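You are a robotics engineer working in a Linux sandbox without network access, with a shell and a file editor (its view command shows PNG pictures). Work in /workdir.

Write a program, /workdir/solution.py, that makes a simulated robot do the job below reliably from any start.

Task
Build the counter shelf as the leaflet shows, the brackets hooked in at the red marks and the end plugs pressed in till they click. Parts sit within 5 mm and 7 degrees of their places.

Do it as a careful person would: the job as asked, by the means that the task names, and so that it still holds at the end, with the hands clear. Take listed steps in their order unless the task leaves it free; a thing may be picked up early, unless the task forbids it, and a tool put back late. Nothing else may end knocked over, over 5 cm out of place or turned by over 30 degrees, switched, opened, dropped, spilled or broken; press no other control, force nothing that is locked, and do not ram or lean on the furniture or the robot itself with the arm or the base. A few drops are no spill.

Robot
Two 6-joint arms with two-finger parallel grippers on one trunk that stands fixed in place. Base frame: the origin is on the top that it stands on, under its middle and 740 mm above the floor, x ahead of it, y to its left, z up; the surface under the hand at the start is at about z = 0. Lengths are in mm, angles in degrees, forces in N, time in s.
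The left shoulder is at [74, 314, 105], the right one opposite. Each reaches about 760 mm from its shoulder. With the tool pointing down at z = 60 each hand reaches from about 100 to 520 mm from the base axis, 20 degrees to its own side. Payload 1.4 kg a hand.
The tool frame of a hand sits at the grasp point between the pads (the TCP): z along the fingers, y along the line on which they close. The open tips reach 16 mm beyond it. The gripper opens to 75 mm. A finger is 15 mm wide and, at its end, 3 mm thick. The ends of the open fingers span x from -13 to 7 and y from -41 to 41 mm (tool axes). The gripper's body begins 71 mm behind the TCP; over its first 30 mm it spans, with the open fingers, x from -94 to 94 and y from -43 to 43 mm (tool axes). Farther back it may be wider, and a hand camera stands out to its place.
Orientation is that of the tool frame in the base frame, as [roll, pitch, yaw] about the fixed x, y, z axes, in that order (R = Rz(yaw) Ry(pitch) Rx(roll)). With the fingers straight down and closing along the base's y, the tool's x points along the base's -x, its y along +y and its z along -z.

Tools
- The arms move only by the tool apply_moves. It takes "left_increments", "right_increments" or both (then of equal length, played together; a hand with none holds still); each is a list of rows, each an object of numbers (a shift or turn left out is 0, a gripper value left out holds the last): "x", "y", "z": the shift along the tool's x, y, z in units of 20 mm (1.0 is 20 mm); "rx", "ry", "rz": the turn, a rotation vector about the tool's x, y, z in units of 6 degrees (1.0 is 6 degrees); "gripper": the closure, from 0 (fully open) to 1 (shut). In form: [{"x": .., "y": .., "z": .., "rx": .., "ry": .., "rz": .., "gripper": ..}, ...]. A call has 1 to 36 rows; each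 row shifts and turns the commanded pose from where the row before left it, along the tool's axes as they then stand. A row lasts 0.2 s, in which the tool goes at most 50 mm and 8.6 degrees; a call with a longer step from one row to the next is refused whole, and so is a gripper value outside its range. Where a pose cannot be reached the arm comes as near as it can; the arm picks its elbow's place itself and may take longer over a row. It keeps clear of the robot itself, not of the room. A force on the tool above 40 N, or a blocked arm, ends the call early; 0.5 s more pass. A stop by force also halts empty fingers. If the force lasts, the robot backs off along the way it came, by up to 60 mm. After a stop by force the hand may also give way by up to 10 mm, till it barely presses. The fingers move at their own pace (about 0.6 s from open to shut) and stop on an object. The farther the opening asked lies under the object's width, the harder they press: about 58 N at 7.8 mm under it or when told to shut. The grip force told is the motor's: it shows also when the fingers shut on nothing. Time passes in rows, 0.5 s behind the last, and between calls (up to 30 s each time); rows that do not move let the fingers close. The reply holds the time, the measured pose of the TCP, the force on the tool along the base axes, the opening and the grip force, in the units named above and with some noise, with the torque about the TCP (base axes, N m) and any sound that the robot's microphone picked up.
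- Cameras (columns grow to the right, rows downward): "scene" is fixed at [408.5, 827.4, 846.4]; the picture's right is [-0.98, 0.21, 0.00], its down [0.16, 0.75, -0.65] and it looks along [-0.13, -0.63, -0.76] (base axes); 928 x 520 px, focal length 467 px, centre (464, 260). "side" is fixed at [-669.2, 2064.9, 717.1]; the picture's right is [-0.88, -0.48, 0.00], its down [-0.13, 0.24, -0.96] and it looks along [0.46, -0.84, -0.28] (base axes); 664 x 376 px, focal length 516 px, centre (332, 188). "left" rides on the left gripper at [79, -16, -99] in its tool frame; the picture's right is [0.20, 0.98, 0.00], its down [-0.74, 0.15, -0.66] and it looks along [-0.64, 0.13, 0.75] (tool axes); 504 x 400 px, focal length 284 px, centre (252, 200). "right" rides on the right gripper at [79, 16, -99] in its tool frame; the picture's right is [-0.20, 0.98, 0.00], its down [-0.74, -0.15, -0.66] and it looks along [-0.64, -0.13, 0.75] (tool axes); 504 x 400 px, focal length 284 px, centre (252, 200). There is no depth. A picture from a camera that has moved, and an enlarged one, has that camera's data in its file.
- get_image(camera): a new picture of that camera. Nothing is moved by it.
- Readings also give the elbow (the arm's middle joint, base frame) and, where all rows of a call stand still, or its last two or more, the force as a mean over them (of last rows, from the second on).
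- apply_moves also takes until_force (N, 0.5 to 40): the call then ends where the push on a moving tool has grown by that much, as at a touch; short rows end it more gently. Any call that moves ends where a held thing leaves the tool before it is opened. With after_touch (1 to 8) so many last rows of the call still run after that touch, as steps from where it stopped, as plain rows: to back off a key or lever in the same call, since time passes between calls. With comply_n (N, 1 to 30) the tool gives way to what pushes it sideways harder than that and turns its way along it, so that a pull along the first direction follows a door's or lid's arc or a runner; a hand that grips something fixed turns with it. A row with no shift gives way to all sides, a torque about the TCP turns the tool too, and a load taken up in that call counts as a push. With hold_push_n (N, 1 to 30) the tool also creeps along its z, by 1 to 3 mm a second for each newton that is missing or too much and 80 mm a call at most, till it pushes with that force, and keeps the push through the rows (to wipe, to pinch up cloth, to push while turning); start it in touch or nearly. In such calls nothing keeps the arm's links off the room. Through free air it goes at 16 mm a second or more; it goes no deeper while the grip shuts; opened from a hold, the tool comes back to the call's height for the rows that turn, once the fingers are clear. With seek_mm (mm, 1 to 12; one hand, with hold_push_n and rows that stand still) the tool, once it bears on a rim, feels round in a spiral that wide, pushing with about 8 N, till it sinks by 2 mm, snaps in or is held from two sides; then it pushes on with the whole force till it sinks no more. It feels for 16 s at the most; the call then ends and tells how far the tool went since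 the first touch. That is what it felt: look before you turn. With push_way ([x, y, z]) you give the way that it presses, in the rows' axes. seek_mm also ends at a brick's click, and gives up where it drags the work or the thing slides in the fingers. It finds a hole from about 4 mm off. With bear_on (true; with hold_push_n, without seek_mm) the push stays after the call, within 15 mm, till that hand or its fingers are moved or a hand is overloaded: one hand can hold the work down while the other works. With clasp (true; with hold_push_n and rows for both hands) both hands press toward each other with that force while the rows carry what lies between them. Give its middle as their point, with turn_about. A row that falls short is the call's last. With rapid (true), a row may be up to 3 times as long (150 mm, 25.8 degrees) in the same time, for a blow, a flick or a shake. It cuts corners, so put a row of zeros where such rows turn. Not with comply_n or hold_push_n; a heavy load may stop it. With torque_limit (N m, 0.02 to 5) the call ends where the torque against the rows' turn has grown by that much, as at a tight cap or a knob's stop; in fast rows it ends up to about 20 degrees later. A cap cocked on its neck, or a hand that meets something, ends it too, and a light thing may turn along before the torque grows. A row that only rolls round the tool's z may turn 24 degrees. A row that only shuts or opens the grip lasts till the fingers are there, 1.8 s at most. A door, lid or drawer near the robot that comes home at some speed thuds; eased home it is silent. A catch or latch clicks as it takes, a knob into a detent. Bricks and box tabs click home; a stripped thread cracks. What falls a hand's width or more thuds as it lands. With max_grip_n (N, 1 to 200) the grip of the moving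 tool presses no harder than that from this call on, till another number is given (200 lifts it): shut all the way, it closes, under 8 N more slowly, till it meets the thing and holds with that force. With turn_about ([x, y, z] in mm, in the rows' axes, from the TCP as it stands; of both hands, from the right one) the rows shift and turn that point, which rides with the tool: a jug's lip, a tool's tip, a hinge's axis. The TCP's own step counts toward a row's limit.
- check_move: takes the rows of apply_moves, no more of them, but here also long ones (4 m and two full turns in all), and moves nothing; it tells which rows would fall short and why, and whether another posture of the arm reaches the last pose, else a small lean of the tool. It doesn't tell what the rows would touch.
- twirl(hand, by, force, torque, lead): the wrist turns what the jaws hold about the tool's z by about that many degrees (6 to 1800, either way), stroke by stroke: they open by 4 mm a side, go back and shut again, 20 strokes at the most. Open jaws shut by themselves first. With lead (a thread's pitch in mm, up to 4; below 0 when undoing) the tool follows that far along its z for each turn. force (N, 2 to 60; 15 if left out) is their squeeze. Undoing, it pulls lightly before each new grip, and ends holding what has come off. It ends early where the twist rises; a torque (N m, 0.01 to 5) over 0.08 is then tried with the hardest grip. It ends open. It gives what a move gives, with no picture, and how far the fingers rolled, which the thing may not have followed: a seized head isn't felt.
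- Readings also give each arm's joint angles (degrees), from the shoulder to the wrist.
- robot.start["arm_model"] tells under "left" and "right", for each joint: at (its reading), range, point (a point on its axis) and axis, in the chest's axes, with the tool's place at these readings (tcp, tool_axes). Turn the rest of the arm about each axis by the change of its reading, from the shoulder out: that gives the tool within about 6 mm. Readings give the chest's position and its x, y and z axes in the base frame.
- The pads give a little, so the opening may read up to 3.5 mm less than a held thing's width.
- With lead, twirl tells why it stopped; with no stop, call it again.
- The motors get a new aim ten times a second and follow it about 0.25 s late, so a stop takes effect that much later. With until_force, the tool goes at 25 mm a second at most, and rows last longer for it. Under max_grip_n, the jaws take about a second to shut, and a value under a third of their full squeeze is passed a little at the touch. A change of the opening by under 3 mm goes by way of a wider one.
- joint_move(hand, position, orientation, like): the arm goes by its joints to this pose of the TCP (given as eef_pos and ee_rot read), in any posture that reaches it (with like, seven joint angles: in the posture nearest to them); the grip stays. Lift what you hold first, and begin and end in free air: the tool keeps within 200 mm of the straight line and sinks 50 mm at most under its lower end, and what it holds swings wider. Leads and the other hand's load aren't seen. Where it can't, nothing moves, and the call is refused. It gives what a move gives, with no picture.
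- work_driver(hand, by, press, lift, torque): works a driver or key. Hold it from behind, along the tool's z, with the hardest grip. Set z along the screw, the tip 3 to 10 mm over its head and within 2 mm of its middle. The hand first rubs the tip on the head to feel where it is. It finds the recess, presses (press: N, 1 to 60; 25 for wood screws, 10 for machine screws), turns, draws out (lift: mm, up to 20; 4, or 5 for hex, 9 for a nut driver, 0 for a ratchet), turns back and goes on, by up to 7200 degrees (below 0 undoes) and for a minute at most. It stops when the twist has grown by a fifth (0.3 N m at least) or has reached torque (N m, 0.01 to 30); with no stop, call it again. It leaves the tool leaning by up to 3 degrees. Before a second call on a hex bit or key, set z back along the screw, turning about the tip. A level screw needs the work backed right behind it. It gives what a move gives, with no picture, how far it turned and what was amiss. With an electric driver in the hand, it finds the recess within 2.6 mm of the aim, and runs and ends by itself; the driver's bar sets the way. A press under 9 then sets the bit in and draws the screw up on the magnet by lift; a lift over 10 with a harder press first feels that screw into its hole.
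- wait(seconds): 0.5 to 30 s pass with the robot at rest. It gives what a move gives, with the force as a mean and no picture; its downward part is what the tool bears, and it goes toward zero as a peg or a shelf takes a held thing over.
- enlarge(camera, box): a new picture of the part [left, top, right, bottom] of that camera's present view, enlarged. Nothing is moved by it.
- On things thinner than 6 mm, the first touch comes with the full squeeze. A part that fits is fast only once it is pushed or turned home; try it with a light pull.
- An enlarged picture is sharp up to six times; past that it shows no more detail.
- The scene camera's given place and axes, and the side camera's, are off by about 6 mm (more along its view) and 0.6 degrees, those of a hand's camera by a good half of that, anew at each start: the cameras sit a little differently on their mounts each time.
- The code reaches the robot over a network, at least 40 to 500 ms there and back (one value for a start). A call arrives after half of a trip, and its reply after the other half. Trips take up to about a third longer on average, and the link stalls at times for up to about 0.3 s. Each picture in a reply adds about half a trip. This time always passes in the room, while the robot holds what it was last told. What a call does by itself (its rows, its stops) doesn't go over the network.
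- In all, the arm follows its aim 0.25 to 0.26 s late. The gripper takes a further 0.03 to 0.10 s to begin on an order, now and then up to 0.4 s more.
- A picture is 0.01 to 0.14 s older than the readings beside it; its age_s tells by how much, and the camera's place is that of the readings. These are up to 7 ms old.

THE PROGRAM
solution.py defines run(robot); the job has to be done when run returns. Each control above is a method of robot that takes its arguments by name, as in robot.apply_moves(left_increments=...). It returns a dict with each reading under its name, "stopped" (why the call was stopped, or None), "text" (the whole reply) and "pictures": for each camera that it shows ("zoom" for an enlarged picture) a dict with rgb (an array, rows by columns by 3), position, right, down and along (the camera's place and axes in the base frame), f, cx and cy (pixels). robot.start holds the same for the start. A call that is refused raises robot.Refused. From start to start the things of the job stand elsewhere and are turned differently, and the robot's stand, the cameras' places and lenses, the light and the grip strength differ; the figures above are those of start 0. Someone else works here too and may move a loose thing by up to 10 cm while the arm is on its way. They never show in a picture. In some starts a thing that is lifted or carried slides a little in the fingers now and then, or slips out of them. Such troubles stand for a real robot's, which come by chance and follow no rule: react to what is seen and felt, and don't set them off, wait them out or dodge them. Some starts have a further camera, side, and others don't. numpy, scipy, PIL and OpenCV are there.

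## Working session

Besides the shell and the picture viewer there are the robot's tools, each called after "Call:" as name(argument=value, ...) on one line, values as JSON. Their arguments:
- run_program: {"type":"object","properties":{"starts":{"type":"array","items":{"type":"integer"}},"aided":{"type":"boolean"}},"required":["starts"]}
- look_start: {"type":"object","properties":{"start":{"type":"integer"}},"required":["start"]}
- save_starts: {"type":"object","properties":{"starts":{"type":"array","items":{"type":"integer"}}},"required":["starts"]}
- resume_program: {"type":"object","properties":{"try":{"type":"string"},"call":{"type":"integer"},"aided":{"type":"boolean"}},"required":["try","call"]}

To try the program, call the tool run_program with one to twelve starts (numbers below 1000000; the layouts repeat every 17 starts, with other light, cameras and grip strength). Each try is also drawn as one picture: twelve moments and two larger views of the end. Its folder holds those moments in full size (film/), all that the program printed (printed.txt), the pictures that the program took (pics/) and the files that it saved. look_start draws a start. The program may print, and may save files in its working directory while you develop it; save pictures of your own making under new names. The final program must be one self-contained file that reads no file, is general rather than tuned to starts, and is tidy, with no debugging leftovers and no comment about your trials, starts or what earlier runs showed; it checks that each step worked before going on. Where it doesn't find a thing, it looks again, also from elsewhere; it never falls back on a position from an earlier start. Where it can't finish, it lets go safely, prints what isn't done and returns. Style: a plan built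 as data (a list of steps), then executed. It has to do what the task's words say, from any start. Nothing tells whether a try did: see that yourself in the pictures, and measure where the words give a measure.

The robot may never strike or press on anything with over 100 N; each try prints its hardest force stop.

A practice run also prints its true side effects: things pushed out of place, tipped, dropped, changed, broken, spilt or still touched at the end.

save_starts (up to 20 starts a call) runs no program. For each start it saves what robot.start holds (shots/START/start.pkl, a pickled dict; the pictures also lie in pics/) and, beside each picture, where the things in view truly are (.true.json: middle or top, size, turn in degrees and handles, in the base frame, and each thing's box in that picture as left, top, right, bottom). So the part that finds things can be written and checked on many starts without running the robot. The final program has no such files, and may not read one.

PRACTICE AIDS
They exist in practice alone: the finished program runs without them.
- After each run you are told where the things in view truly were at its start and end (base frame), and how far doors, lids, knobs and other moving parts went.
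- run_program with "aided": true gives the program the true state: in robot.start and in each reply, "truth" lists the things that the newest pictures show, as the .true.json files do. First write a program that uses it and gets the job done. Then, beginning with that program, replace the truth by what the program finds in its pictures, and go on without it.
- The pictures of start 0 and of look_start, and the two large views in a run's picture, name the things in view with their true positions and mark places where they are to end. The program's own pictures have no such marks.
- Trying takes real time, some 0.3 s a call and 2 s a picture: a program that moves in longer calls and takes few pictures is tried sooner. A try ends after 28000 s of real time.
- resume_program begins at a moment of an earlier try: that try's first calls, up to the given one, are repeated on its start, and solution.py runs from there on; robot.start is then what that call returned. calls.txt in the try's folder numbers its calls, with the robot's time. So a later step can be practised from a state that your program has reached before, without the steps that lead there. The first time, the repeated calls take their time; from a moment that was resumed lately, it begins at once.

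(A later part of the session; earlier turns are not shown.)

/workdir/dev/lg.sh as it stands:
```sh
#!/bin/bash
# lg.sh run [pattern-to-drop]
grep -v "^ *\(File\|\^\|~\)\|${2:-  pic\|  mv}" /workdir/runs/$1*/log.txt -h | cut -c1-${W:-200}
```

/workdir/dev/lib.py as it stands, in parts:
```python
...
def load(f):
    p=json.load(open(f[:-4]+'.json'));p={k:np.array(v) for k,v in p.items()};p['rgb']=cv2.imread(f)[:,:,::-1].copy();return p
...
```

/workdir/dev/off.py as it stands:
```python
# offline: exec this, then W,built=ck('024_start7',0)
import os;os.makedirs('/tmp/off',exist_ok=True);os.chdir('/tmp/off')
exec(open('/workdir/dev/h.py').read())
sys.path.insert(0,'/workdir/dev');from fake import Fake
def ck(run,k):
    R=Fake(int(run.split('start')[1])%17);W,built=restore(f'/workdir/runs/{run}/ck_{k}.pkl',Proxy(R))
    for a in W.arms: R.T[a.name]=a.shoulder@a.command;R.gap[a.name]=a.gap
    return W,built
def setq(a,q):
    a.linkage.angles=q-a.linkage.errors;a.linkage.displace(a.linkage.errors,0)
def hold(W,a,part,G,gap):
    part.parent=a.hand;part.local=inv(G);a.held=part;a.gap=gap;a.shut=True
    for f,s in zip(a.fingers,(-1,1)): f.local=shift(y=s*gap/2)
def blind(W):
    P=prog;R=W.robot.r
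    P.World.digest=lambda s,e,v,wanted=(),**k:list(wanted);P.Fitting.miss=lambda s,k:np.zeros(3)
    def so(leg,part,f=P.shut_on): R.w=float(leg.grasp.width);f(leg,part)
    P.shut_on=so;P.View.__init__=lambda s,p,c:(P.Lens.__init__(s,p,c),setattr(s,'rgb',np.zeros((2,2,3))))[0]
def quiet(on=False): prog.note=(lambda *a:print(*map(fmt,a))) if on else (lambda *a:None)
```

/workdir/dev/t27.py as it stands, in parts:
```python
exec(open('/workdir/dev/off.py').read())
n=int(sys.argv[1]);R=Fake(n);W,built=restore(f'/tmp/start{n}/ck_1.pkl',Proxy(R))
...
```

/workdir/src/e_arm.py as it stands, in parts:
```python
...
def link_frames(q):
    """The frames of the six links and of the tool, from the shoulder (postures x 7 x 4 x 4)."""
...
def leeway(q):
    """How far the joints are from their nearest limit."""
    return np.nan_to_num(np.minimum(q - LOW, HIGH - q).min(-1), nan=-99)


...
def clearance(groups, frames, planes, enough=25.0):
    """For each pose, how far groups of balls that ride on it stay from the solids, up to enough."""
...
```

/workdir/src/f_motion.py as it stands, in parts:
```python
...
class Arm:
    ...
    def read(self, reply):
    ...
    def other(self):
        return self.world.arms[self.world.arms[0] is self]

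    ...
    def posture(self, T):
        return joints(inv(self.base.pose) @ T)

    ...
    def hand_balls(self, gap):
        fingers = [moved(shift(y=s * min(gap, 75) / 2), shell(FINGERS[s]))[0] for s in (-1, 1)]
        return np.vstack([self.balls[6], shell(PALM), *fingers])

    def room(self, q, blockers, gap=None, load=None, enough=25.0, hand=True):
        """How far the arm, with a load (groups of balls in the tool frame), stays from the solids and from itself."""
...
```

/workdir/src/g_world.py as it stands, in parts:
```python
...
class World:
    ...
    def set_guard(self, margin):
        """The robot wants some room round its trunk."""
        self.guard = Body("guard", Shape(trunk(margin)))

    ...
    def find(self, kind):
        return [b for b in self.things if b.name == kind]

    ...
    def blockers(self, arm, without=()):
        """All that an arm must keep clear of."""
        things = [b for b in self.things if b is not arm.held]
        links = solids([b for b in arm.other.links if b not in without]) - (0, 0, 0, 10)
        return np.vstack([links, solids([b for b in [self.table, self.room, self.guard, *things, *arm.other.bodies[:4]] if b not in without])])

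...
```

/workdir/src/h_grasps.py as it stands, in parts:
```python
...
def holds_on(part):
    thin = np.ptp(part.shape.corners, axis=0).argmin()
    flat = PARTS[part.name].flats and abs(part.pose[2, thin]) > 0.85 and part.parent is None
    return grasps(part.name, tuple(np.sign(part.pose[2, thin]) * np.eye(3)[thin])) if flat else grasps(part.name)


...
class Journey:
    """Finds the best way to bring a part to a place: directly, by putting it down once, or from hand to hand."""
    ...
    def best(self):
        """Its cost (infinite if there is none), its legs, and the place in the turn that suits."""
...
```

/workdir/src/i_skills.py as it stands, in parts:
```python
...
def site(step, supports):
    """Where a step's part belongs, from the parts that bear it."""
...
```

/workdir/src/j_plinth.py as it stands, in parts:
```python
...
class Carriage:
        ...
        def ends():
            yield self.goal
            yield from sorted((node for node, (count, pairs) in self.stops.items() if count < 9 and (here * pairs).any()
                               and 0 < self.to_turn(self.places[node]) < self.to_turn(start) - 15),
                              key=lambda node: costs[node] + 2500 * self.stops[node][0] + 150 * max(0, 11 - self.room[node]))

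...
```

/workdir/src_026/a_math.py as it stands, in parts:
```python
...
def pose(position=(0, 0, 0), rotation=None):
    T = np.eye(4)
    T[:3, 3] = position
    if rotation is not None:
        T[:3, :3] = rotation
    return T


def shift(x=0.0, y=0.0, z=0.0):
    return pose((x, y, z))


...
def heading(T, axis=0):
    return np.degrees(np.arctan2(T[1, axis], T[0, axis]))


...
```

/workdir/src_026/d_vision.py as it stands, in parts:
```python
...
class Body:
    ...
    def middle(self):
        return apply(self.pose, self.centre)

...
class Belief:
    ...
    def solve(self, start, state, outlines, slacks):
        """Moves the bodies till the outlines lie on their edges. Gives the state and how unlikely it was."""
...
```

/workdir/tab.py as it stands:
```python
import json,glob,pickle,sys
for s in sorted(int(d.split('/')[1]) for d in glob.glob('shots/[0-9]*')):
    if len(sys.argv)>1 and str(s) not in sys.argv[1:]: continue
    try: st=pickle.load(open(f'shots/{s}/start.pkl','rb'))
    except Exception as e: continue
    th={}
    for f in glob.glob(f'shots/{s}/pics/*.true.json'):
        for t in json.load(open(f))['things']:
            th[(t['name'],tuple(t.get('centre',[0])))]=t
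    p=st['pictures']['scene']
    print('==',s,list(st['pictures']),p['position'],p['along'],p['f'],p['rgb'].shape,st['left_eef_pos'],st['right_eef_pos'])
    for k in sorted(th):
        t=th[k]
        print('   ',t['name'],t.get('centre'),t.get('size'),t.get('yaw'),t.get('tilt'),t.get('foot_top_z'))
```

View /workdir/v/m.png

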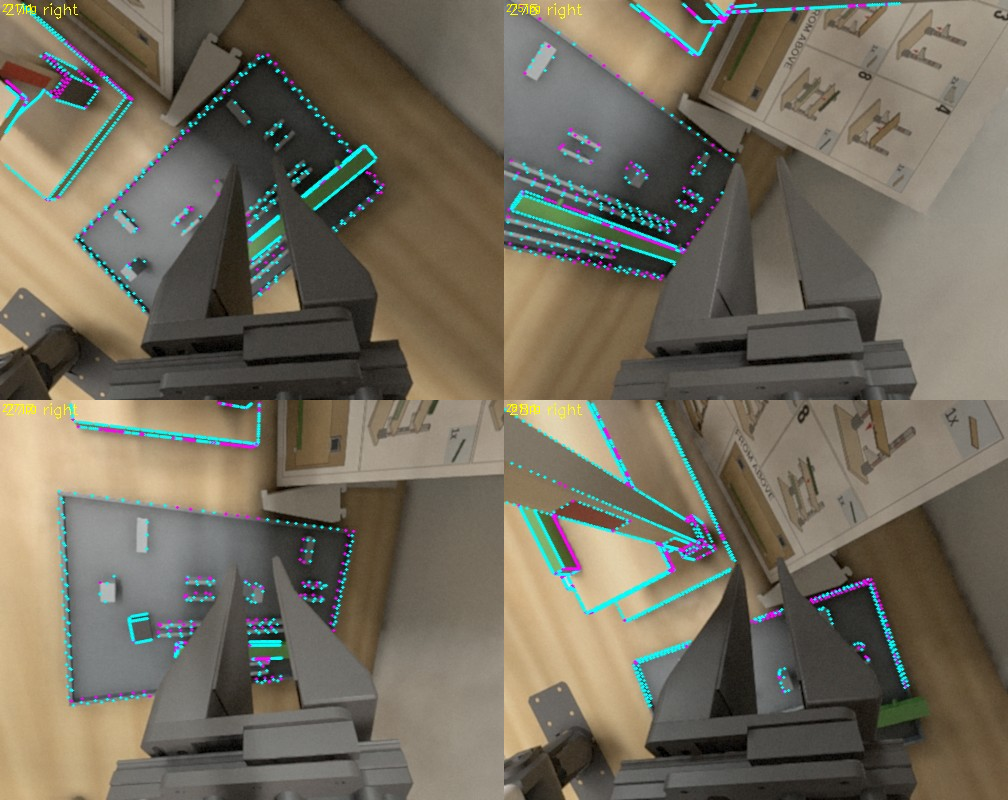

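```bash
cd /workdir; python3 tab.py 1 5 6 7 | grep "==\|bracket\|tray\|leaflet" | cut -c1-110; for s in 40 41; do echo "### $s"; W=150 dev/lg.sh 026_start$s "  pic\|  mv\|CHECKP\|try " | grep -A22 "===== lower left bracket 0\|===== lower right bracket 0" | head -50; done
```

```text
== 1 ['scene', 'right', 'left', 'side'] [-50.8 662.4 912.6] [ 0.3751 -0.4871 -0.7887] 602.8 (520, 928, 3) [398
    counter shelf leaflet [510.0, 72.0, 133.0] [420.0, 193.0, 265.0] -89.0 0 [0.0, 265.0]
    hook bracket [313.0, -243.0, 35.0] [14.0, 115.0, 54.0] -90.0 0 [8.0, 62.0]
    hook bracket [313.0, 383.0, 35.0] [14.0, 115.0, 54.0] -90.0 0 [8.0, 62.0]
    hook bracket [468.0, -243.0, 35.0] [14.0, 115.0, 54.0] -90.0 0 [8.0, 62.0]
    hook bracket [576.0, 446.0, 7.0] [14.0, 115.0, 54.0] -23.0 90 [0.0, 14.0]
    shelf parts tray [381.0, -268.0, 21.0] [220.0, 340.0, 41.0] -90.0 0 [0.0, 41.0]
    shelf parts tray [381.0, 408.0, 21.0] [220.0, 340.0, 41.0] -90.0 0 [0.0, 41.0]
== 5 ['scene', 'right', 'left', 'side'] [ -114.4 -1101.6  1387.6] [ 0.2606  0.639  -0.7238] 714.3 (520, 928, 3
    counter shelf leaflet [511.0, 70.0, 133.0] [420.0, 193.0, 265.0] -90.0 0 [0.0, 265.0]
    hook bracket [313.0, -243.0, 35.0] [14.0, 115.0, 54.0] -90.0 0 [8.0, 62.0]
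    hook bracket [315.0, 391.0, 35.0] [14.0, 115.0, 54.0] -92.0 0 [8.0, 62.0]
    hook bracket [581.0, 406.0, 13.0] [14.0, 115.0, 54.0] -177.0 20 [-32.0, 58.0]
    hook bracket [586.0, -236.0, 7.0] [14.0, 115.0, 54.0] 7.0 90 [0.0, 14.0]
    shelf parts tray [381.0, -268.0, 21.0] [220.0, 340.0, 41.0] -90.0 0 [0.0, 41.0]
    shelf parts tray [384.0, 414.0, 21.0] [220.0, 340.0, 41.0] -92.0 0 [0.0, 41.0]
== 6 ['scene', 'right', 'left', 'side'] [-489.8  906.1  908.2] [ 0.5829 -0.5693 -0.5798] 714.3 (520, 928, 3) [
    counter shelf leaflet [508.0, 73.0, 133.0] [420.0, 193.0, 265.0] -90.0 0 [0.0, 265.0]
    hook bracket [313.0, -243.0, 35.0] [14.0, 115.0, 54.0] -90.0 0 [8.0, 62.0]
    hook bracket [313.0, 383.0, 35.0] [14.0, 115.0, 54.0] -90.0 0 [8.0, 62.0]
    hook bracket [468.0, -243.0, 35.0] [14.0, 115.0, 54.0] -90.0 0 [8.0, 62.0]
    hook bracket [603.0, 403.0, 7.0] [14.0, 115.0, 54.0] 4.0 90 [0.0, 14.0]
    shelf parts tray [381.0, -268.0, 21.0] [220.0, 340.0, 41.0] -90.0 0 [0.0, 41.0]
    shelf parts tray [381.0, 408.0, 21.0] [220.0, 340.0, 41.0] -90.0 0 [0.0, 41.0]
== 7 ['scene', 'right', 'left', 'side'] [-76.2 563.6 899.8] [ 0.3857 -0.443  -0.8093] 578.0 (520, 928, 3) [398
    counter shelf leaflet [512.0, 70.0, 133.0] [420.0, 193.0, 265.0] -90.0 0 [0.0, 265.0]
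    hook bracket [313.0, 383.0, 35.0] [14.0, 115.0, 54.0] -90.0 0 [8.0, 62.0]
    hook bracket [353.0, -127.0, 7.0] [14.0, 115.0, 54.0] -30.0 90 [0.0, 14.0]
    hook bracket [466.0, -254.0, 35.0] [14.0, 115.0, 54.0] -90.0 0 [8.0, 62.0]
    hook bracket [468.0, 383.0, 35.0] [14.0, 115.0, 54.0] -90.0 0 [8.0, 62.0]
    shelf parts tray [379.0, -279.0, 21.0] [220.0, 340.0, 41.0] -90.0 0 [0.0, 41.0]
    shelf parts tray [381.0, 408.0, 21.0] [220.0, 340.0, 41.0] -90.0 0 [0.0, 41.0]
### 40
  710 c337 ===== lower left bracket 0
  710 c337 [317.9 380.8 35.3] 13.56 ['left']
  710 c337 leg left [0.0 -59.9 -8.4] [0.0 0.6 -0.8] [0.0 -0.8 -0.6] 13.60 0.97 18.00 0.00
  716 c343 pre [-6.0 -0.1 26.4 0.3 0.2 0.4]
  722 c346 pre [-2.4 -1.0 -2.0 -0.0 0.5 0.1]
  727 c348 at [2.6 -1.1 3.3 0.3 -0.3 -0.3]
  731 c350 at [-0.1 1.1 0.2 0.1 0.1 0.2]
  732 c351 gap 12.80 13.60
  736 c353 lift [-0.7 -1.3 1.3 -0.1 0.4 -0.1]
  736 c354 slid [-0.1 -1.5 -0.1 0.0 -0.1 -0.2]
  742 c357 slid [0.1 -0.0 -0.1 -0.0 -0.0 -0.0]
  742 c360 first [3.2 17.6 1.8] doubt [0.2 0.2 0.2]
  749 c365 miss [2.3 1.3 2.7] doubt [0.2 0.2 0.2]
  754 c370 miss [0.2 0.4 1.1] doubt [0.2 0.2 0.2]
  760 c375 stage 1 [1.0 0.6 1.2] [-0.2 0.1 -0.8]
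  766 c380 stage 2 [1.0 0.2 0.1] [-1.5 -0.2 3.3]
  773 c383 back [-2.0 1.6 0.0 0.5 0.4 -0.0]
  773 c386 final [1.0 0.8 0.6] [0.2 1.1 0.5 -0.5 -0.8 -0.1] True
  782 c390 ===== lower right bracket 0
  782 c390 [313.9 -246.3 34.6] 13.58 ['right']
  782 c390 leg right [0.0 -69.9 -8.4] [0.0 0.6 -0.8] [0.0 -0.8 -0.6] 13.60 0.96 18.00 0.00
  788 c396 pre [-6.9 -0.9 29.0 0.7 -0.4 -0.5]
  793 c399 pre [-2.3 -0.5 -1.2 0.1 0.3 -0.1]
  799 c401 at [0.9 0.4 -0.5 0.1 -0.0 0.2]
  800 c402 gap 12.80 13.60
  804 c404 lift [-1.3 -0.2 0.1 -0.3 0.8 0.2]
  804 c405 slid [0.0 -0.3 -0.4 -0.1 0.1 0.0]
  809 c408 slid [-0.0 -0.0 -0.1 -0.1 0.1 -0.0]
  809 c409 first [0.7 15.4 1.6] doubt [0.9 0.8 0.5]
  816 c411 watcher True
  823 c422 miss [2.7 1.6 0.0] doubt [0.3 0.2 0.2]
  830 c429 miss [1.1 0.1 0.8] doubt [0.2 0.2 0.2]
  836 c431 miss [0.4 0.1 0.1] doubt [0.5 0.6 0.9]
  841 c438 stage 1 [1.1 0.2 0.1] [-0.1 0.0 -1.0]
  848 c445 stage 2 [0.8 0.1 0.0] [-1.7 -0.8 3.4]
  856 c448 back [-1.1 0.5 -2.1 -0.6 0.2 0.3]
  856 c453 final [0.6 0.8 0.3] [0.9 0.6 -0.0 -0.0 1.2 0.1] True
  872 c459 ===== lower board 0
  872 c459 [382.2 -352.8 56.2] 11.02 ['right', 'left']
  872 c459 [386.1 487.1 56.5] 11.10 ['left', 'right']
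  872 c459 leg left [78.0 -29.2 4.6] [-0.5 0.9 0.0] [0.9 0.5 0.0] 9.20 0.63 18.00 0.00
### 41
  526 c277 ===== lower left bracket 0
  526 c277 [312.0 379.6 33.1] 13.58 ['left']
  526 c277 leg left [0.0 -69.0 -7.8] [0.0 0.5 -0.9] [0.0 -0.9 -0.5] 13.60 0.96 18.00 0.00
  531 c281 pre [-6.0 -0.3 29.9 0.0 0.2 0.4]
  537 c284 pre [-1.9 -0.8 -1.6 -0.0 0.6 -0.0]
  542 c286 at [0.9 -0.2 -0.1 0.1 0.1 -0.0]
  544 c287 gap 12.60 13.60
  548 c289 lift [-0.8 0.8 0.3 -0.1 0.2 0.1]
  548 c290 slid [0.3 1.0 -0.9 0.3 0.3 0.2]
  552 c293 slid [0.0 -0.3 0.5 0.4 0.3 0.0]
  552 c295 first [5.6 19.4 1.7] doubt [0.2 0.2 0.4]
  558 c299 miss [0.4 2.7 1.3] doubt [0.2 0.2 0.4]
  565 c303 stage 1 [1.4 0.4 1.9] [-1.1 0.6 -0.4]
  570 c307 stage 2 [1.0 0.7 0.1] [-0.7 0.3 2.2]
  576 c310 back [-1.3 0.3 0.1 0.0 0.2 -0.2]
  576 c313 final [0.7 0.2 0.3] [0.3 0.7 -0.2 -0.4 0.8 0.0] True
  585 c317 ===== lower right bracket 0
  585 c317 [347.9 -136.6 8.2] 11.23 ['left', 'right']
  585 c317 [460.6 -262.6 38.8] 13.04 ['right']
  585 c317 leg right [0.0 -98.1 -0.4] [0.0 0.3 -0.9] [0.0 -0.9 -0.3] 13.60 0.81 18.00 0.00
  592 c321 pre [-3.8 -6.1 19.3 -0.4 -0.5 -0.6]
  597 c324 pre [-1.2 -2.6 -0.1 -0.0 0.4 0.0]
  602 c326 at [2.7 1.1 0.9 -0.3 -0.4 -0.1]
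  606 c328 at [1.1 0.8 0.3 0.0 -0.2 0.0]
  607 c329 gap 13.00 13.60
  612 c331 lift [-1.9 0.0 -0.2 -0.2 0.2 -0.1]
  612 c332 slid [-0.3 1.3 -1.1 0.4 0.1 -0.2]
  622 c337 slid [-0.2 -0.5 0.3 -0.8 0.0 -0.1]
  622 c339 first [6.2 19.3 6.2] doubt [0.6 0.3 0.7]
  631 c341 watcher True
  638 c351 miss [1.5 2.5 0.7] doubt [0.3 0.2 0.4]
  644 c357 miss [1.7 0.4 0.2] doubt [0.3 0.2 0.4]
  649 c359 miss [0.4 0.8 0.8] doubt [0.5 0.7 1.1]
  654 c365 stage 1 [0.5 0.8 0.7] [-0.1 0.3 -0.9]
  661 c371 stage 2 [1.5 0.2 1.4] [-0.1 -0.9 1.7]
  669 c374 back [0.7 -0.6 0.5 -0.2 -0.1 -0.2]
  669 c379 final [0.6 0.7 0.1] [0.9 0.4 0.0 0.2 0.8 0.1] True
  682 c383 ===== lower board 0
  682 c383 [378.2 484.2 55.0] 11.11 ['left', 'right']
```

View /workdir/v/layouts.png

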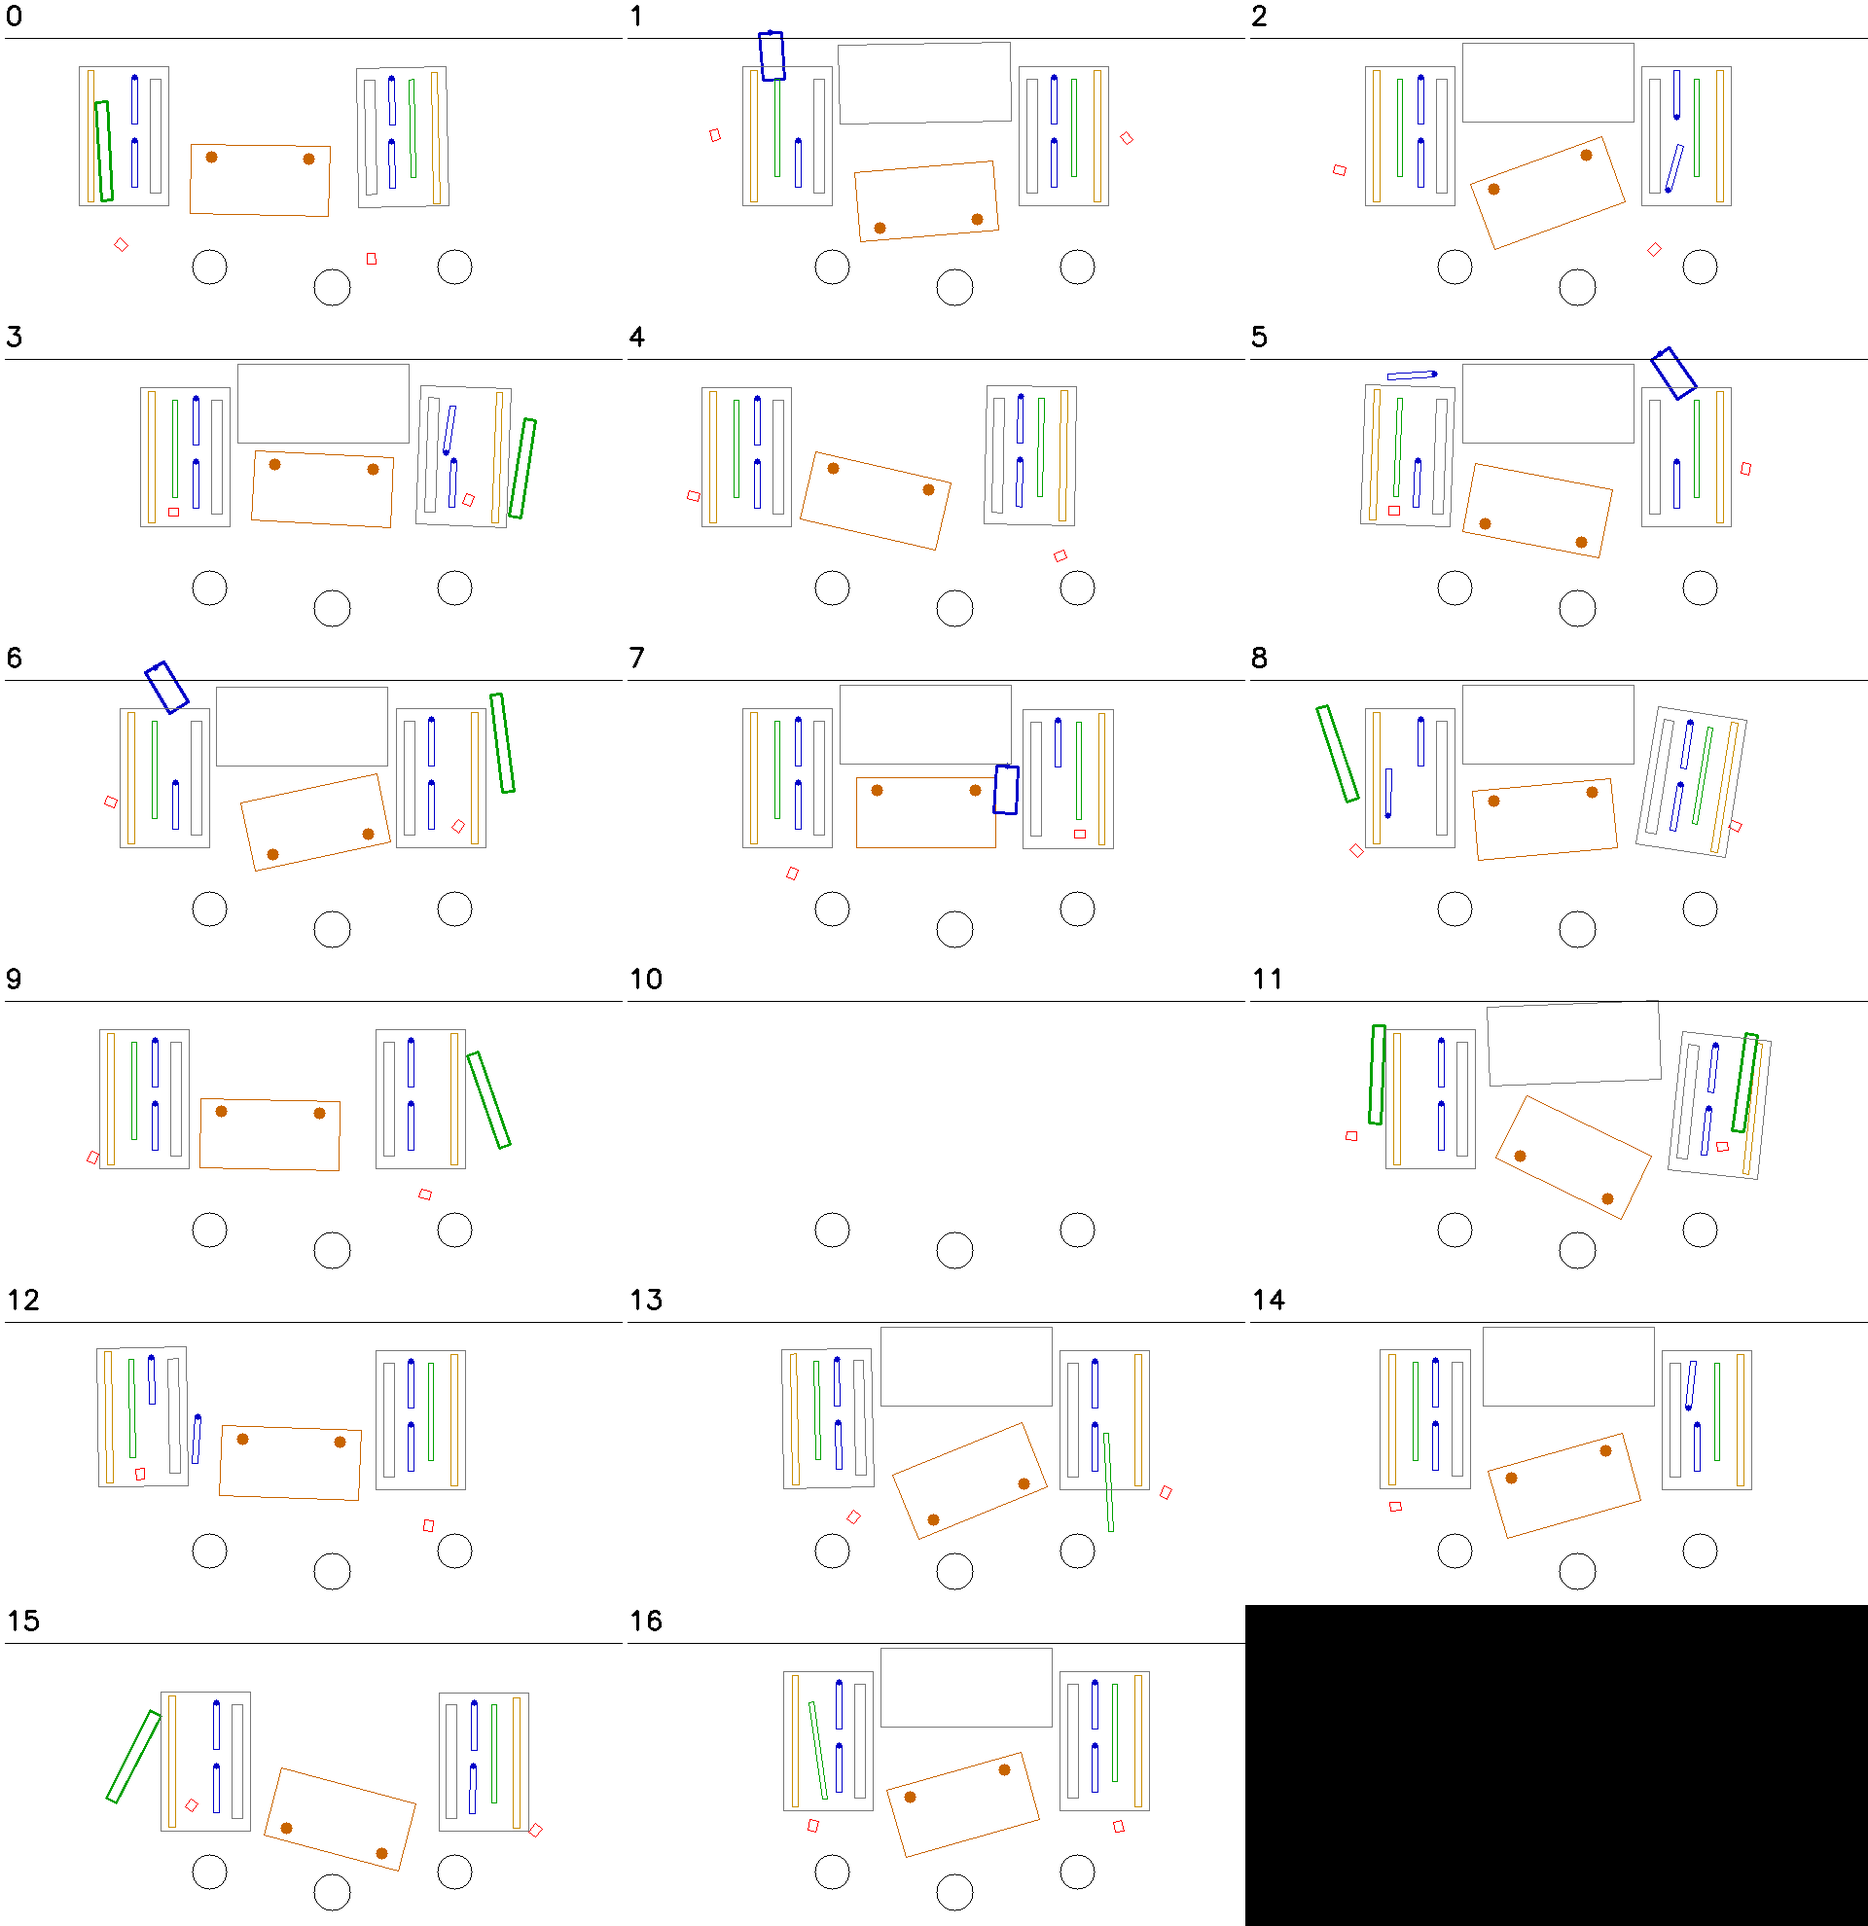

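```bash
cd /workdir; export OMP_NUM_THREADS=1; cat > dev/t28.py <<'E'
exec(open('/workdir/dev/off.py').read())
W,built=ck('030_start106',12);quiet(True)
part=[b for b in W.find('plug') if b not in built.values()][0];step=PLAN[12]
place=site(step,[built[n] for n in step.on]);print(part.pose.round(2),place[:3,3])
for m in (11,0):
    W.set_guard(m);t=time.time();J=Journey(W,part,place)
    for a in W.arms: print(a.name,np.isfinite(J.starts[a]).sum(),J.starts[a].min(),np.isfinite(J.ends[a]).sum(),J.ends[a].min(),a.q.round(),a.gap)
    print(J.best()[0],time.time()-t)
a=W.arms[1];H=holds_on(part)
q=a.posture(part.pose@H.pose);ok=a.leeway(q)>2.5;print(len(q),ok.sum())
qb=a.posture(part.pose@H.pose@shift(z=-BACK));ok&=a.leeway(qb)>2.5;print(ok.sum())
B=W.blockers(a,[part,*a.other.bodies]);r=a.room(q[ok],B,40);print(np.sort(r)[::-1][:10])
fr=a.base.pose@link_frames(q[ok]);hand=a.hand_balls(40)
print('feet',np.sort(clearance(hand,fr[:,6],FEET.planes))[::-1][:10]);print('blk',np.sort(clearance(hand,fr[:,6],B))[::-1][:10])
for k in (0,1): print(k,np.sort(clearance(hand,np.linalg.solve(fr[:,k],fr[:,6]),a.links[k].shape.planes))[::-1][:10])
for b in W.things: print(b.name,b.middle.round(),heading(b.pose).round())
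E
python3 dev/t28.py; cat src/j_plinth.py | sed -n 1,60p
```

```text
[[  -0.34   -0.94   -0.    135.33]
 [   0.94   -0.34    0.   -259.98]
 [  -0.      0.      1.     10.28]
 [   0.      0.      0.      1.  ]] [376.43   1.31 297.5 ]
left 109 4.092534091471105 84 0.7799329112564797 [ 30. -35.  90.  60.  -0.   0.] 0.0
right 1 2.416209372178819 228 0.4392077098038183 [-30. -36.  89.  59.   0.   1.] 29.0
inf 3.9356319904327393
left 109 4.094724341230007 84 0.7499969116958761 [ 30. -35.  90.  60.  -0.   0.] 0.0
right 1 2.4116945158078 228 0.4107262062282574 [-30. -36.  89.  59.   0.   1.] 29.0
inf 3.599825382232666
2666 567
483
[-14.82 -15.24 -16.94 -16.94 -17.32 -17.71 -19.19 -19.23 -19.23 -19.23]
feet [20.46 20.46 20.45 20.09 20.09 20.09 19.96 19.78 19.78 19.78]
blk [15.9  15.9  15.9  15.27 15.27 15.25 15.25 15.25 14.77 14.7 ]
0 [21.2  21.   20.85 20.78 20.59 20.45 20.37 20.18 20.04 20.01]
1 [7.4  6.69 3.4  3.34 3.08 2.89 2.67 2.44 2.42 2.42]
right tray [ 379. -185.   21.] -90.0
upright [377. 242. 157.] -90.0
board [316. 120. 248.] -90.0
left tray [361. 503.  19.] -100.0
upright [377.   1. 158.] -90.0
board [318. 120. 120.] -90.0
leaflet [516. 170. 134.] -90.0
plinth [323. 122.  34.] -90.0
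rail [280. 119. 132.] 90.0
bracket [319.   0.  97.] -90.0
bracket [318.   0. 225.] -90.0
rail [278. 119. 260.] -90.0
bracket [318. 242. 225.] -90.0
bracket [319. 243.  97.] -90.0
plug [ 135. -260.   12.] 110.0
plug [376. 242. 300.] 90.0
# ---------------------------------------------------------------------------
# The plinth: both hands carry it by its sockets to where the arms can build on it
# ---------------------------------------------------------------------------

class Carriage:
    """Plans on a lattice of the plinth's places (x, y, z, yaw), and carries it."""

    AXES = (np.arange(140, 331, 6), np.arange(-192, 229, 12), np.array([0, 30, 50, 74]), np.arange(-180, 180, 7.5))

    def __init__(self, world, plinth):
        self.world, self.plinth, self.places = world, plinth, grid(*self.AXES)
        self.holds = some(grasps("plinth"), grasps("plinth").pose[:, 2, 2] < -0.8)
        self.room = self.clearances().ravel()
        nodes = np.arange(len(self.places)).reshape([len(axis) for axis in self.AXES])
        toll = 1 + (self.places[:, 2] / 35) ** 3 + 0.2 * np.maximum(0, 14 - self.room) ** 2 + 300 * np.maximum(0, 4 - self.room)
        raised = nodes[:, :, 1:]
        steps = [(raised[:-1], raised[1:], 6), (raised[:, :-1], raised[:, 1:], 12), (nodes[:, :, :-1], raised, 20),
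                 (raised, np.roll(raised, 1, 3), 20)]
        a, b, length = np.hstack([[a.ravel(), b.ravel(), np.full(a.size, length)] for a, b, length in steps])
        self.graph = coo_matrix((length * (toll[a] + toll[b]), (a, b)), shape=(nodes.size, nodes.size)).tocsr()
        self.goal = (self.strain(self.places) + 12 * np.maximum(0, 7 - self.room)).argmin()

    def clearances(self):
        """How far the plinth stays from other things, all over the lattice."""
        xs, ys, zs, yaws = self.AXES
        others = [self.world.room, *(b for b in self.world.things if b is not self.plinth), *(arm.links[0] for arm in self.world.arms)]
        cells = grid(range(-60, 541, 3), range(-405, 442, 3), 0, 1).astype(np.float32)
        underside = grid(np.linspace(-170, 170, 24), np.linspace(-85, 85, 12), 0)
        pieces = [p for p in solids(others).astype(np.float32) if (p @ cells[::23].T).max(0).min() < 60]
        room = np.empty([len(axis) for axis in self.AXES], np.float32)
        for k, z in enumerate(zs):
            cells[:, 2] = z + 1
            distance = functools.reduce(np.minimum, ((planes @ cells.T).max(0) for planes in pieces))
            for j, yaw in enumerate(yaws):
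                u, v = ((grid(xs, ys)[:, None] + apply(turn(z=yaw), underside)[:, :2] + (61.5, 406.5)) // 3).astype(int).T
                room[:, :, k, j] = distance.reshape(201, -1)[u, v].min(0).reshape(len(xs), -1)
        return room

    def now(self):
        return np.r_[self.plinth.pose[:2, 3], 0, heading(self.plinth.pose)]

    def strain(self, places):
        """How far places are from the one that suits the arms best: facing the robot, well ahead, near its middle."""
        trays = np.mean([b.middle for b in self.world.things if "tray" in b.name], 0)
        x, y, z, yaw = np.transpose(places)
        ahead = abs(x - min(trays[0] - 60, 325)) + 1.5 * np.maximum(0, 272 - x)
        return ahead + 0.25 * abs(y - trays[1] + np.clip(trays[1], -45, 45)) + 3 * abs(wrap(yaw + 90)) + 99 * z

    def path(self, nodes):
        """The plinth's poses from where it stands along nodes of the lattice, smoothed."""
        places = np.vstack([self.now(), self.now() + (0, 0, 25, 0), self.places[nodes[1:]]])
        places[:, 3] = np.unwrap(places[:, 3], period=360)
        places = np.repeat(places, 2, 0)
        for _ in range(3):
            places[1:-1] = (places[:-2] + places[1:-1] + places[2:]) / 3
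        return np.array([level(*p) for p in places])

    def pairs(self, poses):
        """For the left hand's holds against the right one's: how well the two serve in all these poses."""
        left, right = arms = self.world.arms
```

```bash
cd /workdir; sed -n 1,260p src/d_vision.py
```

```text
# ---------------------------------------------------------------------------
# Seeing: the edges of the shapes are fitted to the edges in the pictures
# ---------------------------------------------------------------------------

BINS = 12
RANDOM = np.random.default_rng(1)


class Body:
    """A frame, with or without a shape, placed in its parent's frame."""

    def __init__(self, name, shape=None, local=None, parent=None):
        self.name, self.shape, self.parent = name, shape, parent
        self.local = np.eye(4) if local is None else local.copy()
        self.centre = shape.centre if shape else np.zeros(3)
        self.origin = self.middle

    @property
    def pose(self):
        return self.local if self.parent is None else self.parent.pose @ self.local

    @pose.setter
    def pose(self, T):
        self.local = T.copy() if self.parent is None else inv(self.parent.pose) @ T

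    @property
    def middle(self):
        return apply(self.pose, self.centre)

    @property
    def setting(self):
        return self.local

    def displace(self, setting, twist):
        self.local = setting @ nudged(np.eye(4), twist, self.centre)

    def screws(self):
        return screws(self.pose @ shift(*self.centre))

    def chain(self):
        return [self] + (self.parent.chain() if self.parent else [])


def camera_pose(picture):
    return frame(picture["position"], picture["along"], picture["down"])


def solids(bodies):
    """The planes of all pieces of these bodies, in the base frame."""
    return np.vstack([np.zeros((0, PLANES, 4))] + [body.shape.planes @ inv(body.pose) for body in bodies])


def screens(bodies):
    """The same, with a bounding ball for each piece."""
    balls = [np.column_stack([apply(b.pose, b.shape.balls[:, :3]), b.shape.balls[:, 3]]) for b in bodies]
    return solids(bodies), np.vstack([np.zeros((0, 4))] + balls)


def first_hit(eye, points, blockers):
    """For each point, how far from the eye the first screen lies on the way to it."""
    planes, balls = blockers
    rays, length = unit(points - eye), norm(points - eye)
    along = (balls[:, :3] - eye) @ rays.T
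    near = (norm(balls[:, :3] - eye)[:, None] ** 2 - along ** 2 < balls[:, 3:] ** 2) & (along - balls[:, 3:] < length)
    piece, ray = np.nonzero(near)
    start = (planes[:, :, :3] @ eye + planes[:, :, 3] + 0.05)[piece]
    slope = np.einsum("ijk,ik->ij", planes[piece, :, :3], rays[ray]) + 1e-9
    enters = np.where(slope < 0, -start / slope, -np.inf).max(1, initial=-np.inf)
    leaves = np.where(slope > 0, -start / slope, np.inf).min(1, initial=np.inf)
    hits = (enters < leaves) & (enters > 0)
    np.minimum.at(length, ray[hits], enters[hits])
    return length


def hidden(eye, points, blockers, slack=0.6):
    return first_hit(eye, points, blockers) < norm(points - eye) - slack


class Lens:
    """How a camera, which is a body, maps the room to a picture."""

    def __init__(self, picture, camera):
        self.camera, self.f = camera, float(picture["f"])
        self.centre = np.array([picture["cx"], picture["cy"]], float) - 0.5
        self.size = np.array(np.shape(picture["rgb"])[1::-1])

    def project(self, points):
        """The pixels and depths of points of the base frame."""
        p = apply(inv(self.camera.pose), points)
        depth = np.maximum(p[..., 2], 1.0)
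        return self.centre + self.f * p[..., :2] / depth[..., None], depth

    def shows(self, pixels, border=3):
        return ((pixels > border) & (pixels < self.size - 1 - border)).all(-1)

    def sight(self, points, blockers):
        """How well the points show, from 0 to 1: best from near and from above."""
        eye, (pixels, depth) = self.camera.pose[:3, 3], self.project(points)
        shown = self.shows(pixels, 12) & ~hidden(eye, points, blockers)
        return shown * np.minimum(1, self.f / depth / 0.8) * unit(eye - points)[:, 2]

    def flow(self, points):
        """How the pixels of points move with a screw (points x 2 x 6)."""
        C = self.camera.pose
        p = apply(inv(C), points)
        depth = np.maximum(p[:, 2], 1)[:, None, None]
        J = C[:3, :3].T @ sway(points)
        return self.f / depth * (J[:, :2] - p[:, :2, None] / depth * J[:, 2:])


class View(Lens):
    """One picture with its edges and colours."""

    def __init__(self, picture, camera):
        super().__init__(picture, camera)
        self.rgb = np.asarray(picture["rgb"], np.uint8)
        rgb = np.float32(self.rgb)
        mix = np.array([[0.33, 0.34, 0.33], [0.5, -0.5, 0], [0.25, 0.25, -0.5]], np.float32)
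        smooth = cv2.GaussianBlur(rgb @ mix.T, (0, 0), 0.9)
        self.gx, self.gy = (np.int16(cv2.Sobel(smooth, cv2.CV_32F, k, 1 - k, scale=16)) for k in (1, 0))
        self.noise = max(32.0, float(np.percentile(norm(np.hypot(self.gx[::3, ::3], self.gy[::3, ::3])), 40)))
        self.colour = self._colours(cv2.GaussianBlur(rgb, (0, 0), 1.2))
        self.claimed = np.zeros(rgb.shape[:2], np.uint8)

    def bare(self, pixels):
        """Which pixels may show an edge of something new."""
        return self.lookup(self.claimed, 0, pixels)[0] == 0

    def claim(self, outline):
        """Sets aside the edges that an outline accounts for."""
        pixels, depths = self.project(apply(outline.body.pose, outline.point))
        for (u, v), depth in zip(np.round(pixels), depths):
            cv2.circle(self.claimed, (int(u), int(v)), int(1.8 + 0.7 * self.f / depth), 1, -1)
        self.__dict__.pop("distance", None)

    @staticmethod
    def _colours(rgb):
        """For each of the four colours, how well each pixel agrees with it (0 to 255)."""
        r, g, b = np.log(rgb + 8).transpose(2, 0, 1)
        red = np.clip((r - g - 0.4) / 0.2, 0, 1) * np.clip((0.45 - (g - b)) / 0.2, 0, 1)
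        green = np.clip((g - r - 0.06) / 0.15, 0, 1) * np.clip((g - b - 0.15) / 0.2, 0, 1)
        rest = (1 - red) * (1 - green)
        glare, dark = (rgb[..., 0] - 205) / 30, np.clip((np.percentile(g[::4, ::4], 90) - 0.6 - g) / 0.4, 0, 1)
        wood = rest * np.clip(np.maximum((r - b - 0.15) / 0.2, glare), 0, 1)
        grey = rest * np.clip((0.55 + 0.1 * dark - abs(r - b)) / 0.2, 0, 1)
        return np.uint8(255 * np.array([grey, wood, red, green]))

    def distance(self):
        """For each edge direction, each pixel's distance from an edge of that direction, in thirds of a pixel."""
        gx, gy = (cv2.GaussianBlur(np.float32(g), (0, 0), 0.8) for g in (self.gx, self.gy))
        xx, yy, xy = (gx * gx).sum(2), (gy * gy).sum(2), (gx * gy).sum(2)
        angle = 0.5 * np.arctan2(2 * xy, xx - yy)
        size = np.minimum(np.sqrt(xx + yy) * (100 / self.noise), 30000)
        edges = cv2.Canny((size * np.cos(angle)).astype(np.int16), (size * np.sin(angle)).astype(np.int16),
                          220, 400, L2gradient=True) > 0
        _, labels, stats, _ = cv2.connectedComponentsWithStats(edges.astype(np.uint8))
        edges &= (stats[labels, cv2.CC_STAT_AREA] > 6) & (self.claimed == 0)
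        rows, columns = np.nonzero(edges)
        turned = angle[rows, columns] * BINS / np.pi
        maps = np.empty((BINS, *edges.shape), np.uint8)
        for k in range(BINS):
            blank = np.ones(edges.shape, np.uint8)
            own = abs((turned - k + BINS / 2) % BINS - BINS / 2) < 1
            blank[rows[own], columns[own]] = 0
            maps[k] = np.minimum(3 * cv2.distanceTransform(blank, cv2.DIST_L2, 3) + 0.5, 255)
        return maps

    def lookup(self, maps, layer, pixels):
        """The maps' values at the pixels, and which of these lie in the picture."""
        width, height = self.size
        u, v = (pixels[..., 0] + 0.5).astype(np.int32), (pixels[..., 1] + 0.5).astype(np.int32)
        within = (u >= 0) & (u < width) & (v >= 0) & (v < height)
        return maps.ravel().take((layer * height + v) * width + u, mode="clip"), within

    def agreement(self, edges, layer, weight, faces, colour, tint, reach):
        """For many placings: how near edge points lie to edges of their direction, and face points to their colour."""
        distance, within = self.lookup(self.distance, layer, edges)
        score = np.where(within, 1 / (1 + (distance / np.float32(1.8 * reach + 3)) ** 2), np.float32(0.4)) @ weight
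        if len(colour):
            value, within = self.lookup(self.colour, colour, faces)
            score += 0.5 * np.where(within, value / np.float32(255), np.float32(0.6)) @ tint / tint.sum()
        return score

    def edges_across(self, pixels, normals, reach):
        """The offsets and strengths of the edges that cross short lines along the normals."""
        steps = np.arange(-reach, reach + 1, dtype=np.float32)
        along = normals[:, ::-1] * (1, -1)
        gx = gy = 0
        for side in (-1.5, 0, 1.5):
            at = ((pixels + side * along)[:, None] + steps[:, None] * normals[:, None]).astype(np.float32)
            gx = gx + cv2.remap(self.gx, at, None, cv2.INTER_LINEAR) / 3
            gy = gy + cv2.remap(self.gy, at, None, cv2.INTER_LINEAR) / 3
        across = norm(gx * normals[:, None, :1] + gy * normals[:, None, 1:]) / self.noise
        askew = norm(gx * along[:, None, :1] + gy * along[:, None, 1:]) / self.noise
        before, at, after = across[:, :-2], across[:, 1:-1], across[:, 2:]
        peak = (at > before) & (at >= after) & (at > 2) & (askew[:, 1:-1] < 0.8 + 0.35 * at)
        halo = cv2.dilate(across.astype(np.float32), np.ones((1, 9), np.uint8))[:, 1:-1]
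        strength = np.where(peak, np.clip((at - 1.5) / 4, 0, 1) * (at / (halo + 1e-6)) ** 1.5, 0)
        offset = steps[1:-1] + 0.5 * (before - after) / np.minimum(before - 2 * at + after, -1e-6)
        best = np.argsort(-strength, 1)[:, :4]
        return np.take_along_axis(offset, best, 1).clip(-reach, reach), np.take_along_axis(strength, best, 1)


class Outline:
    """The edge points and face points of a body that a view should show."""

    def __init__(self, view, body, blockers, most=260, border=3, fresh=False):
        self.view, self.body = view, body
        shape, T, eye = body.shape, body.pose, view.camera.pose[:3, 3]
        own_eye = apply(inv(T), eye)
        sight = unit(own_eye - shape.point)
        front1, front2 = (sight * shape.n1).sum(1), (sight * shape.n2).sum(1)
        middle = unit(shape.n1 + shape.n2)
        rim = unit(np.cross(shape.way, sight))
        rim *= np.sign((rim * middle).sum(1))[:, None]
        crease = (front1 > 0) & (front2 > 0)
        point = shape.point + shape.bevel[:, None] * (np.where(crease[:, None], middle, rim) - shape.n1 - shape.n2)
        pixels, depth = view.project(apply(T, point))
        seen = view.shows(pixels, border) & (depth > 15) & (view.bare(pixels) if fresh else True) & (np.maximum(front1, front2) > 0.05)
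        seen &= (abs((sight * shape.way).sum(1)) < 0.97) & (shape.length * view.f / depth > 5)
        seen &= ~crease | (np.minimum(front1, front2) > 0.05)
        index = np.nonzero(seen & (~crease | shape.creased))[0]
        index = index[~hidden(eye, apply(T, shape.point[index]), blockers)]
        stride = max(1.0, len(index) / most)
        index = index[np.arange(0, len(index) - 0.5, stride).astype(int)]
        self.index, self.point, self.way, self.crease = index, point[index], shape.way[index], crease[index]
        self.blur = np.hypot(0.15, shape.bevel[index] * np.where(self.crease, 0.5, 0.1))
        scale = view.f / depth[index]
        self.weight = np.minimum(1, SPACING * stride / np.maximum(np.clip(shape.length[index], 6, 25), 8 / scale))
        self.weight *= np.where(self.crease & (shape.bevel[index] > 0), 0.5, 1)
        skin = apply(T, shape.skin)
        index = np.nonzero(((unit(own_eye - shape.skin) * shape.skin_normal).sum(1) > 0.25)
                           & view.shows(view.project(skin)[0], border))[0][:400]
        index = index[~hidden(eye, skin[index], blockers)][:most // 3]
        self.skin, self.colour = shape.skin[index], shape.skin_colour[index]
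        self.found = self.strength = None
        self.near = float(np.clip(np.median(scale) / 2.5, 1, 2.5)) if len(scale) else 1.0

    def lines(self):
        """The edge points in the base frame, their pixels, normals there, and spreads in pixels."""
        T = self.body.pose
        points = apply(T, self.point)
        pixels, depth = self.view.project(points)
        along = unit(self.view.project(apply(T, self.point + 0.1 * self.way))[0] - pixels)
        return points, pixels, along[:, ::-1] * (1, -1), np.hypot(0.45, self.blur * self.view.f / depth)

    def collect(self, reach):
        _, pixels, normals, _ = self.lines()
        offset, self.strength = self.view.edges_across(pixels, normals, int(reach * self.near))
        self.found = pixels[:, None] + offset[..., None] * normals[:, None]

    def match(self, slack):
        """Each point's offset to its likeliest edges, and how sure that is."""
        points, pixels, normals, spread = self.lines()
        offsets = ((self.found - pixels[:, None]) * normals[:, None]).sum(2)
        spread = np.hypot(spread, slack * self.near)
        odds = self.strength * np.exp(-0.5 * (offsets / (1.5 * spread[:, None])) ** 2)
        total = odds.sum(1)
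        return points, normals, (odds * offsets).sum(1) / (total + 1e-9), total / (total + 0.12), spread
```

```bash
cd /workdir; cat dev/lib.py | tail -42; grep -n "^def \|^class " src/a_math.py src/b_shapes.py | cut -d: -f3- | tr '\n' ';'; python3 -c "
import json;t=json.load(open('shots/truth6.json'));print([x for x in t if 'brack' in x['name']][-1])"
```

```text
    p=json.load(open(f[:-4]+'.json'));p={k:np.array(v) for k,v in p.items()};p['rgb']=cv2.imread(f)[:,:,::-1].copy();return p
def draw(view,outlines,s=1,gam=0.7):
    im=(255*(view.rgb/255.)**gam).astype(np.uint8)
    if s!=1: im=cv2.resize(im,None,fx=s,fy=s,interpolation=cv2.INTER_CUBIC)
    for o in outlines:
        if o.view is not view or not len(o.point): continue
        px=o.lines()[1];sure=o.match(0)[3] if o.found is not None else np.zeros(len(px))
        for p,k in zip(px,sure):
            cv2.circle(im,tuple(np.round(((p+.5)*s-.5)*16).astype(int).tolist()),16,(0,255,255) if k>.5 else (255,0,255),-1,cv2.LINE_AA,4)
    return im
def sheet(ims,cols=2,out='/workdir/v/m.png',scale=1):
    w=max(i.shape[1] for i in ims);h=max(i.shape[0] for i in ims)
    ims=[np.pad(i,((0,h-i.shape[0]),(0,w-i.shape[1]),(0,0))) for i in ims]
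    while len(ims)%cols: ims.append(ims[0]*0)
    M=np.vstack([np.hstack(ims[i:i+cols]) for i in range(0,len(ims),cols)])
    if scale!=1: M=cv2.resize(M,None,fx=scale,fy=scale,interpolation=cv2.INTER_AREA)
    cv2.imwrite(out,M[:,:,::-1])
def wire(im,p,shape,T,col=(255,255,0),s=1,C=None):
    C=camera_pose(p) if C is None else C
    P=apply(inv(C)@T,shape.point);ok=P[:,2]>20;uv=(P[ok,:2]/P[ok,2:]*p['f']+[p['cx'],p['cy']])*s-.5
    uv=uv.round().astype(int);uv=uv[(uv>=0).all(1)&(uv[:,0]<im.shape[1])&(uv[:,1]<im.shape[0])];im[uv[:,1],uv[:,0]]=col
def qread(r,h):
    a=r[h+'_joint angles']; s=1 if h=='left' else -1
    return np.array([-s*a[0],a[1],a[3],a[4],s*(a[5]-90),-s*a[6]])
def bright(rgb,s=1,gam=.7):
    im=(255*(np.asarray(rgb)/255)**gam).astype(np.uint8)
    return cv2.resize(im,None,fx=s,fy=s,interpolation=cv2.INTER_CUBIC) if s!=1 else im
def truth_bodies(truth):
    out=[]
    for t in truth:
        k=t['name'].split()[-1]
        if k=='tray': k='left tray' if t['centre'][1]>0 else 'right tray'
        if k not in SHAPES: continue
        R=turn(z=t['yaw']);tilt=t['tilt']
        if k=='upright': R=R@turn(x=-90)
        elif k=='board': R=R@turn(x=-90)
        elif k=='rail' and tilt>45: R=R@turn(x=90)
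        elif k=='bracket' and tilt>45: R=turn(z=t['yaw']-90+27.2)@turn(y=90)
        elif k=='bracket': R=R@turn(x=tilt)
        b=Body(k,SHAPES[k],shift(*t['centre'])@R@shift(*-SHAPES[k].centre));b.odd=(k=='bracket' and 0<tilt) or (k=='rail' and tilt>45)
        out.append(b)
    return out
def rot(vector):;def rotvec(matrix):;def pose(position=(0, 0, 0), rotation=None):;def shift(x=0.0, y=0.0, z=0.0):;def turn(x=0.0, y=0.0, z=0.0):;def level(x, y, z, yaw):;def inv(T):;def apply(T, points):;def norm(v):;def unit(v):;def frame(position, z, y):;def nudged(T, twist, pivot):;def difference(A, B, point=(0, 0, 0)):;def blend(A, B, share):;def screws(T):;def sway(points):;def heading(T, axis=0):;def wrap(angle):;def box(x, y, z):;def layers(*levels):;def prism(x, outline):;def ring(x, y, z, radius, corners=8):;def patch(x, y, z):;def bounding_planes(hull):;class Shape:;{'name': 'hook bracket', 'centre': [468.0, -243.0, 35.0], 'size': [14.0, 115.0, 54.0], 'yaw': -90.0, 'tilt': 0, 'foot_top_z': [8.0, 62.0]}
```

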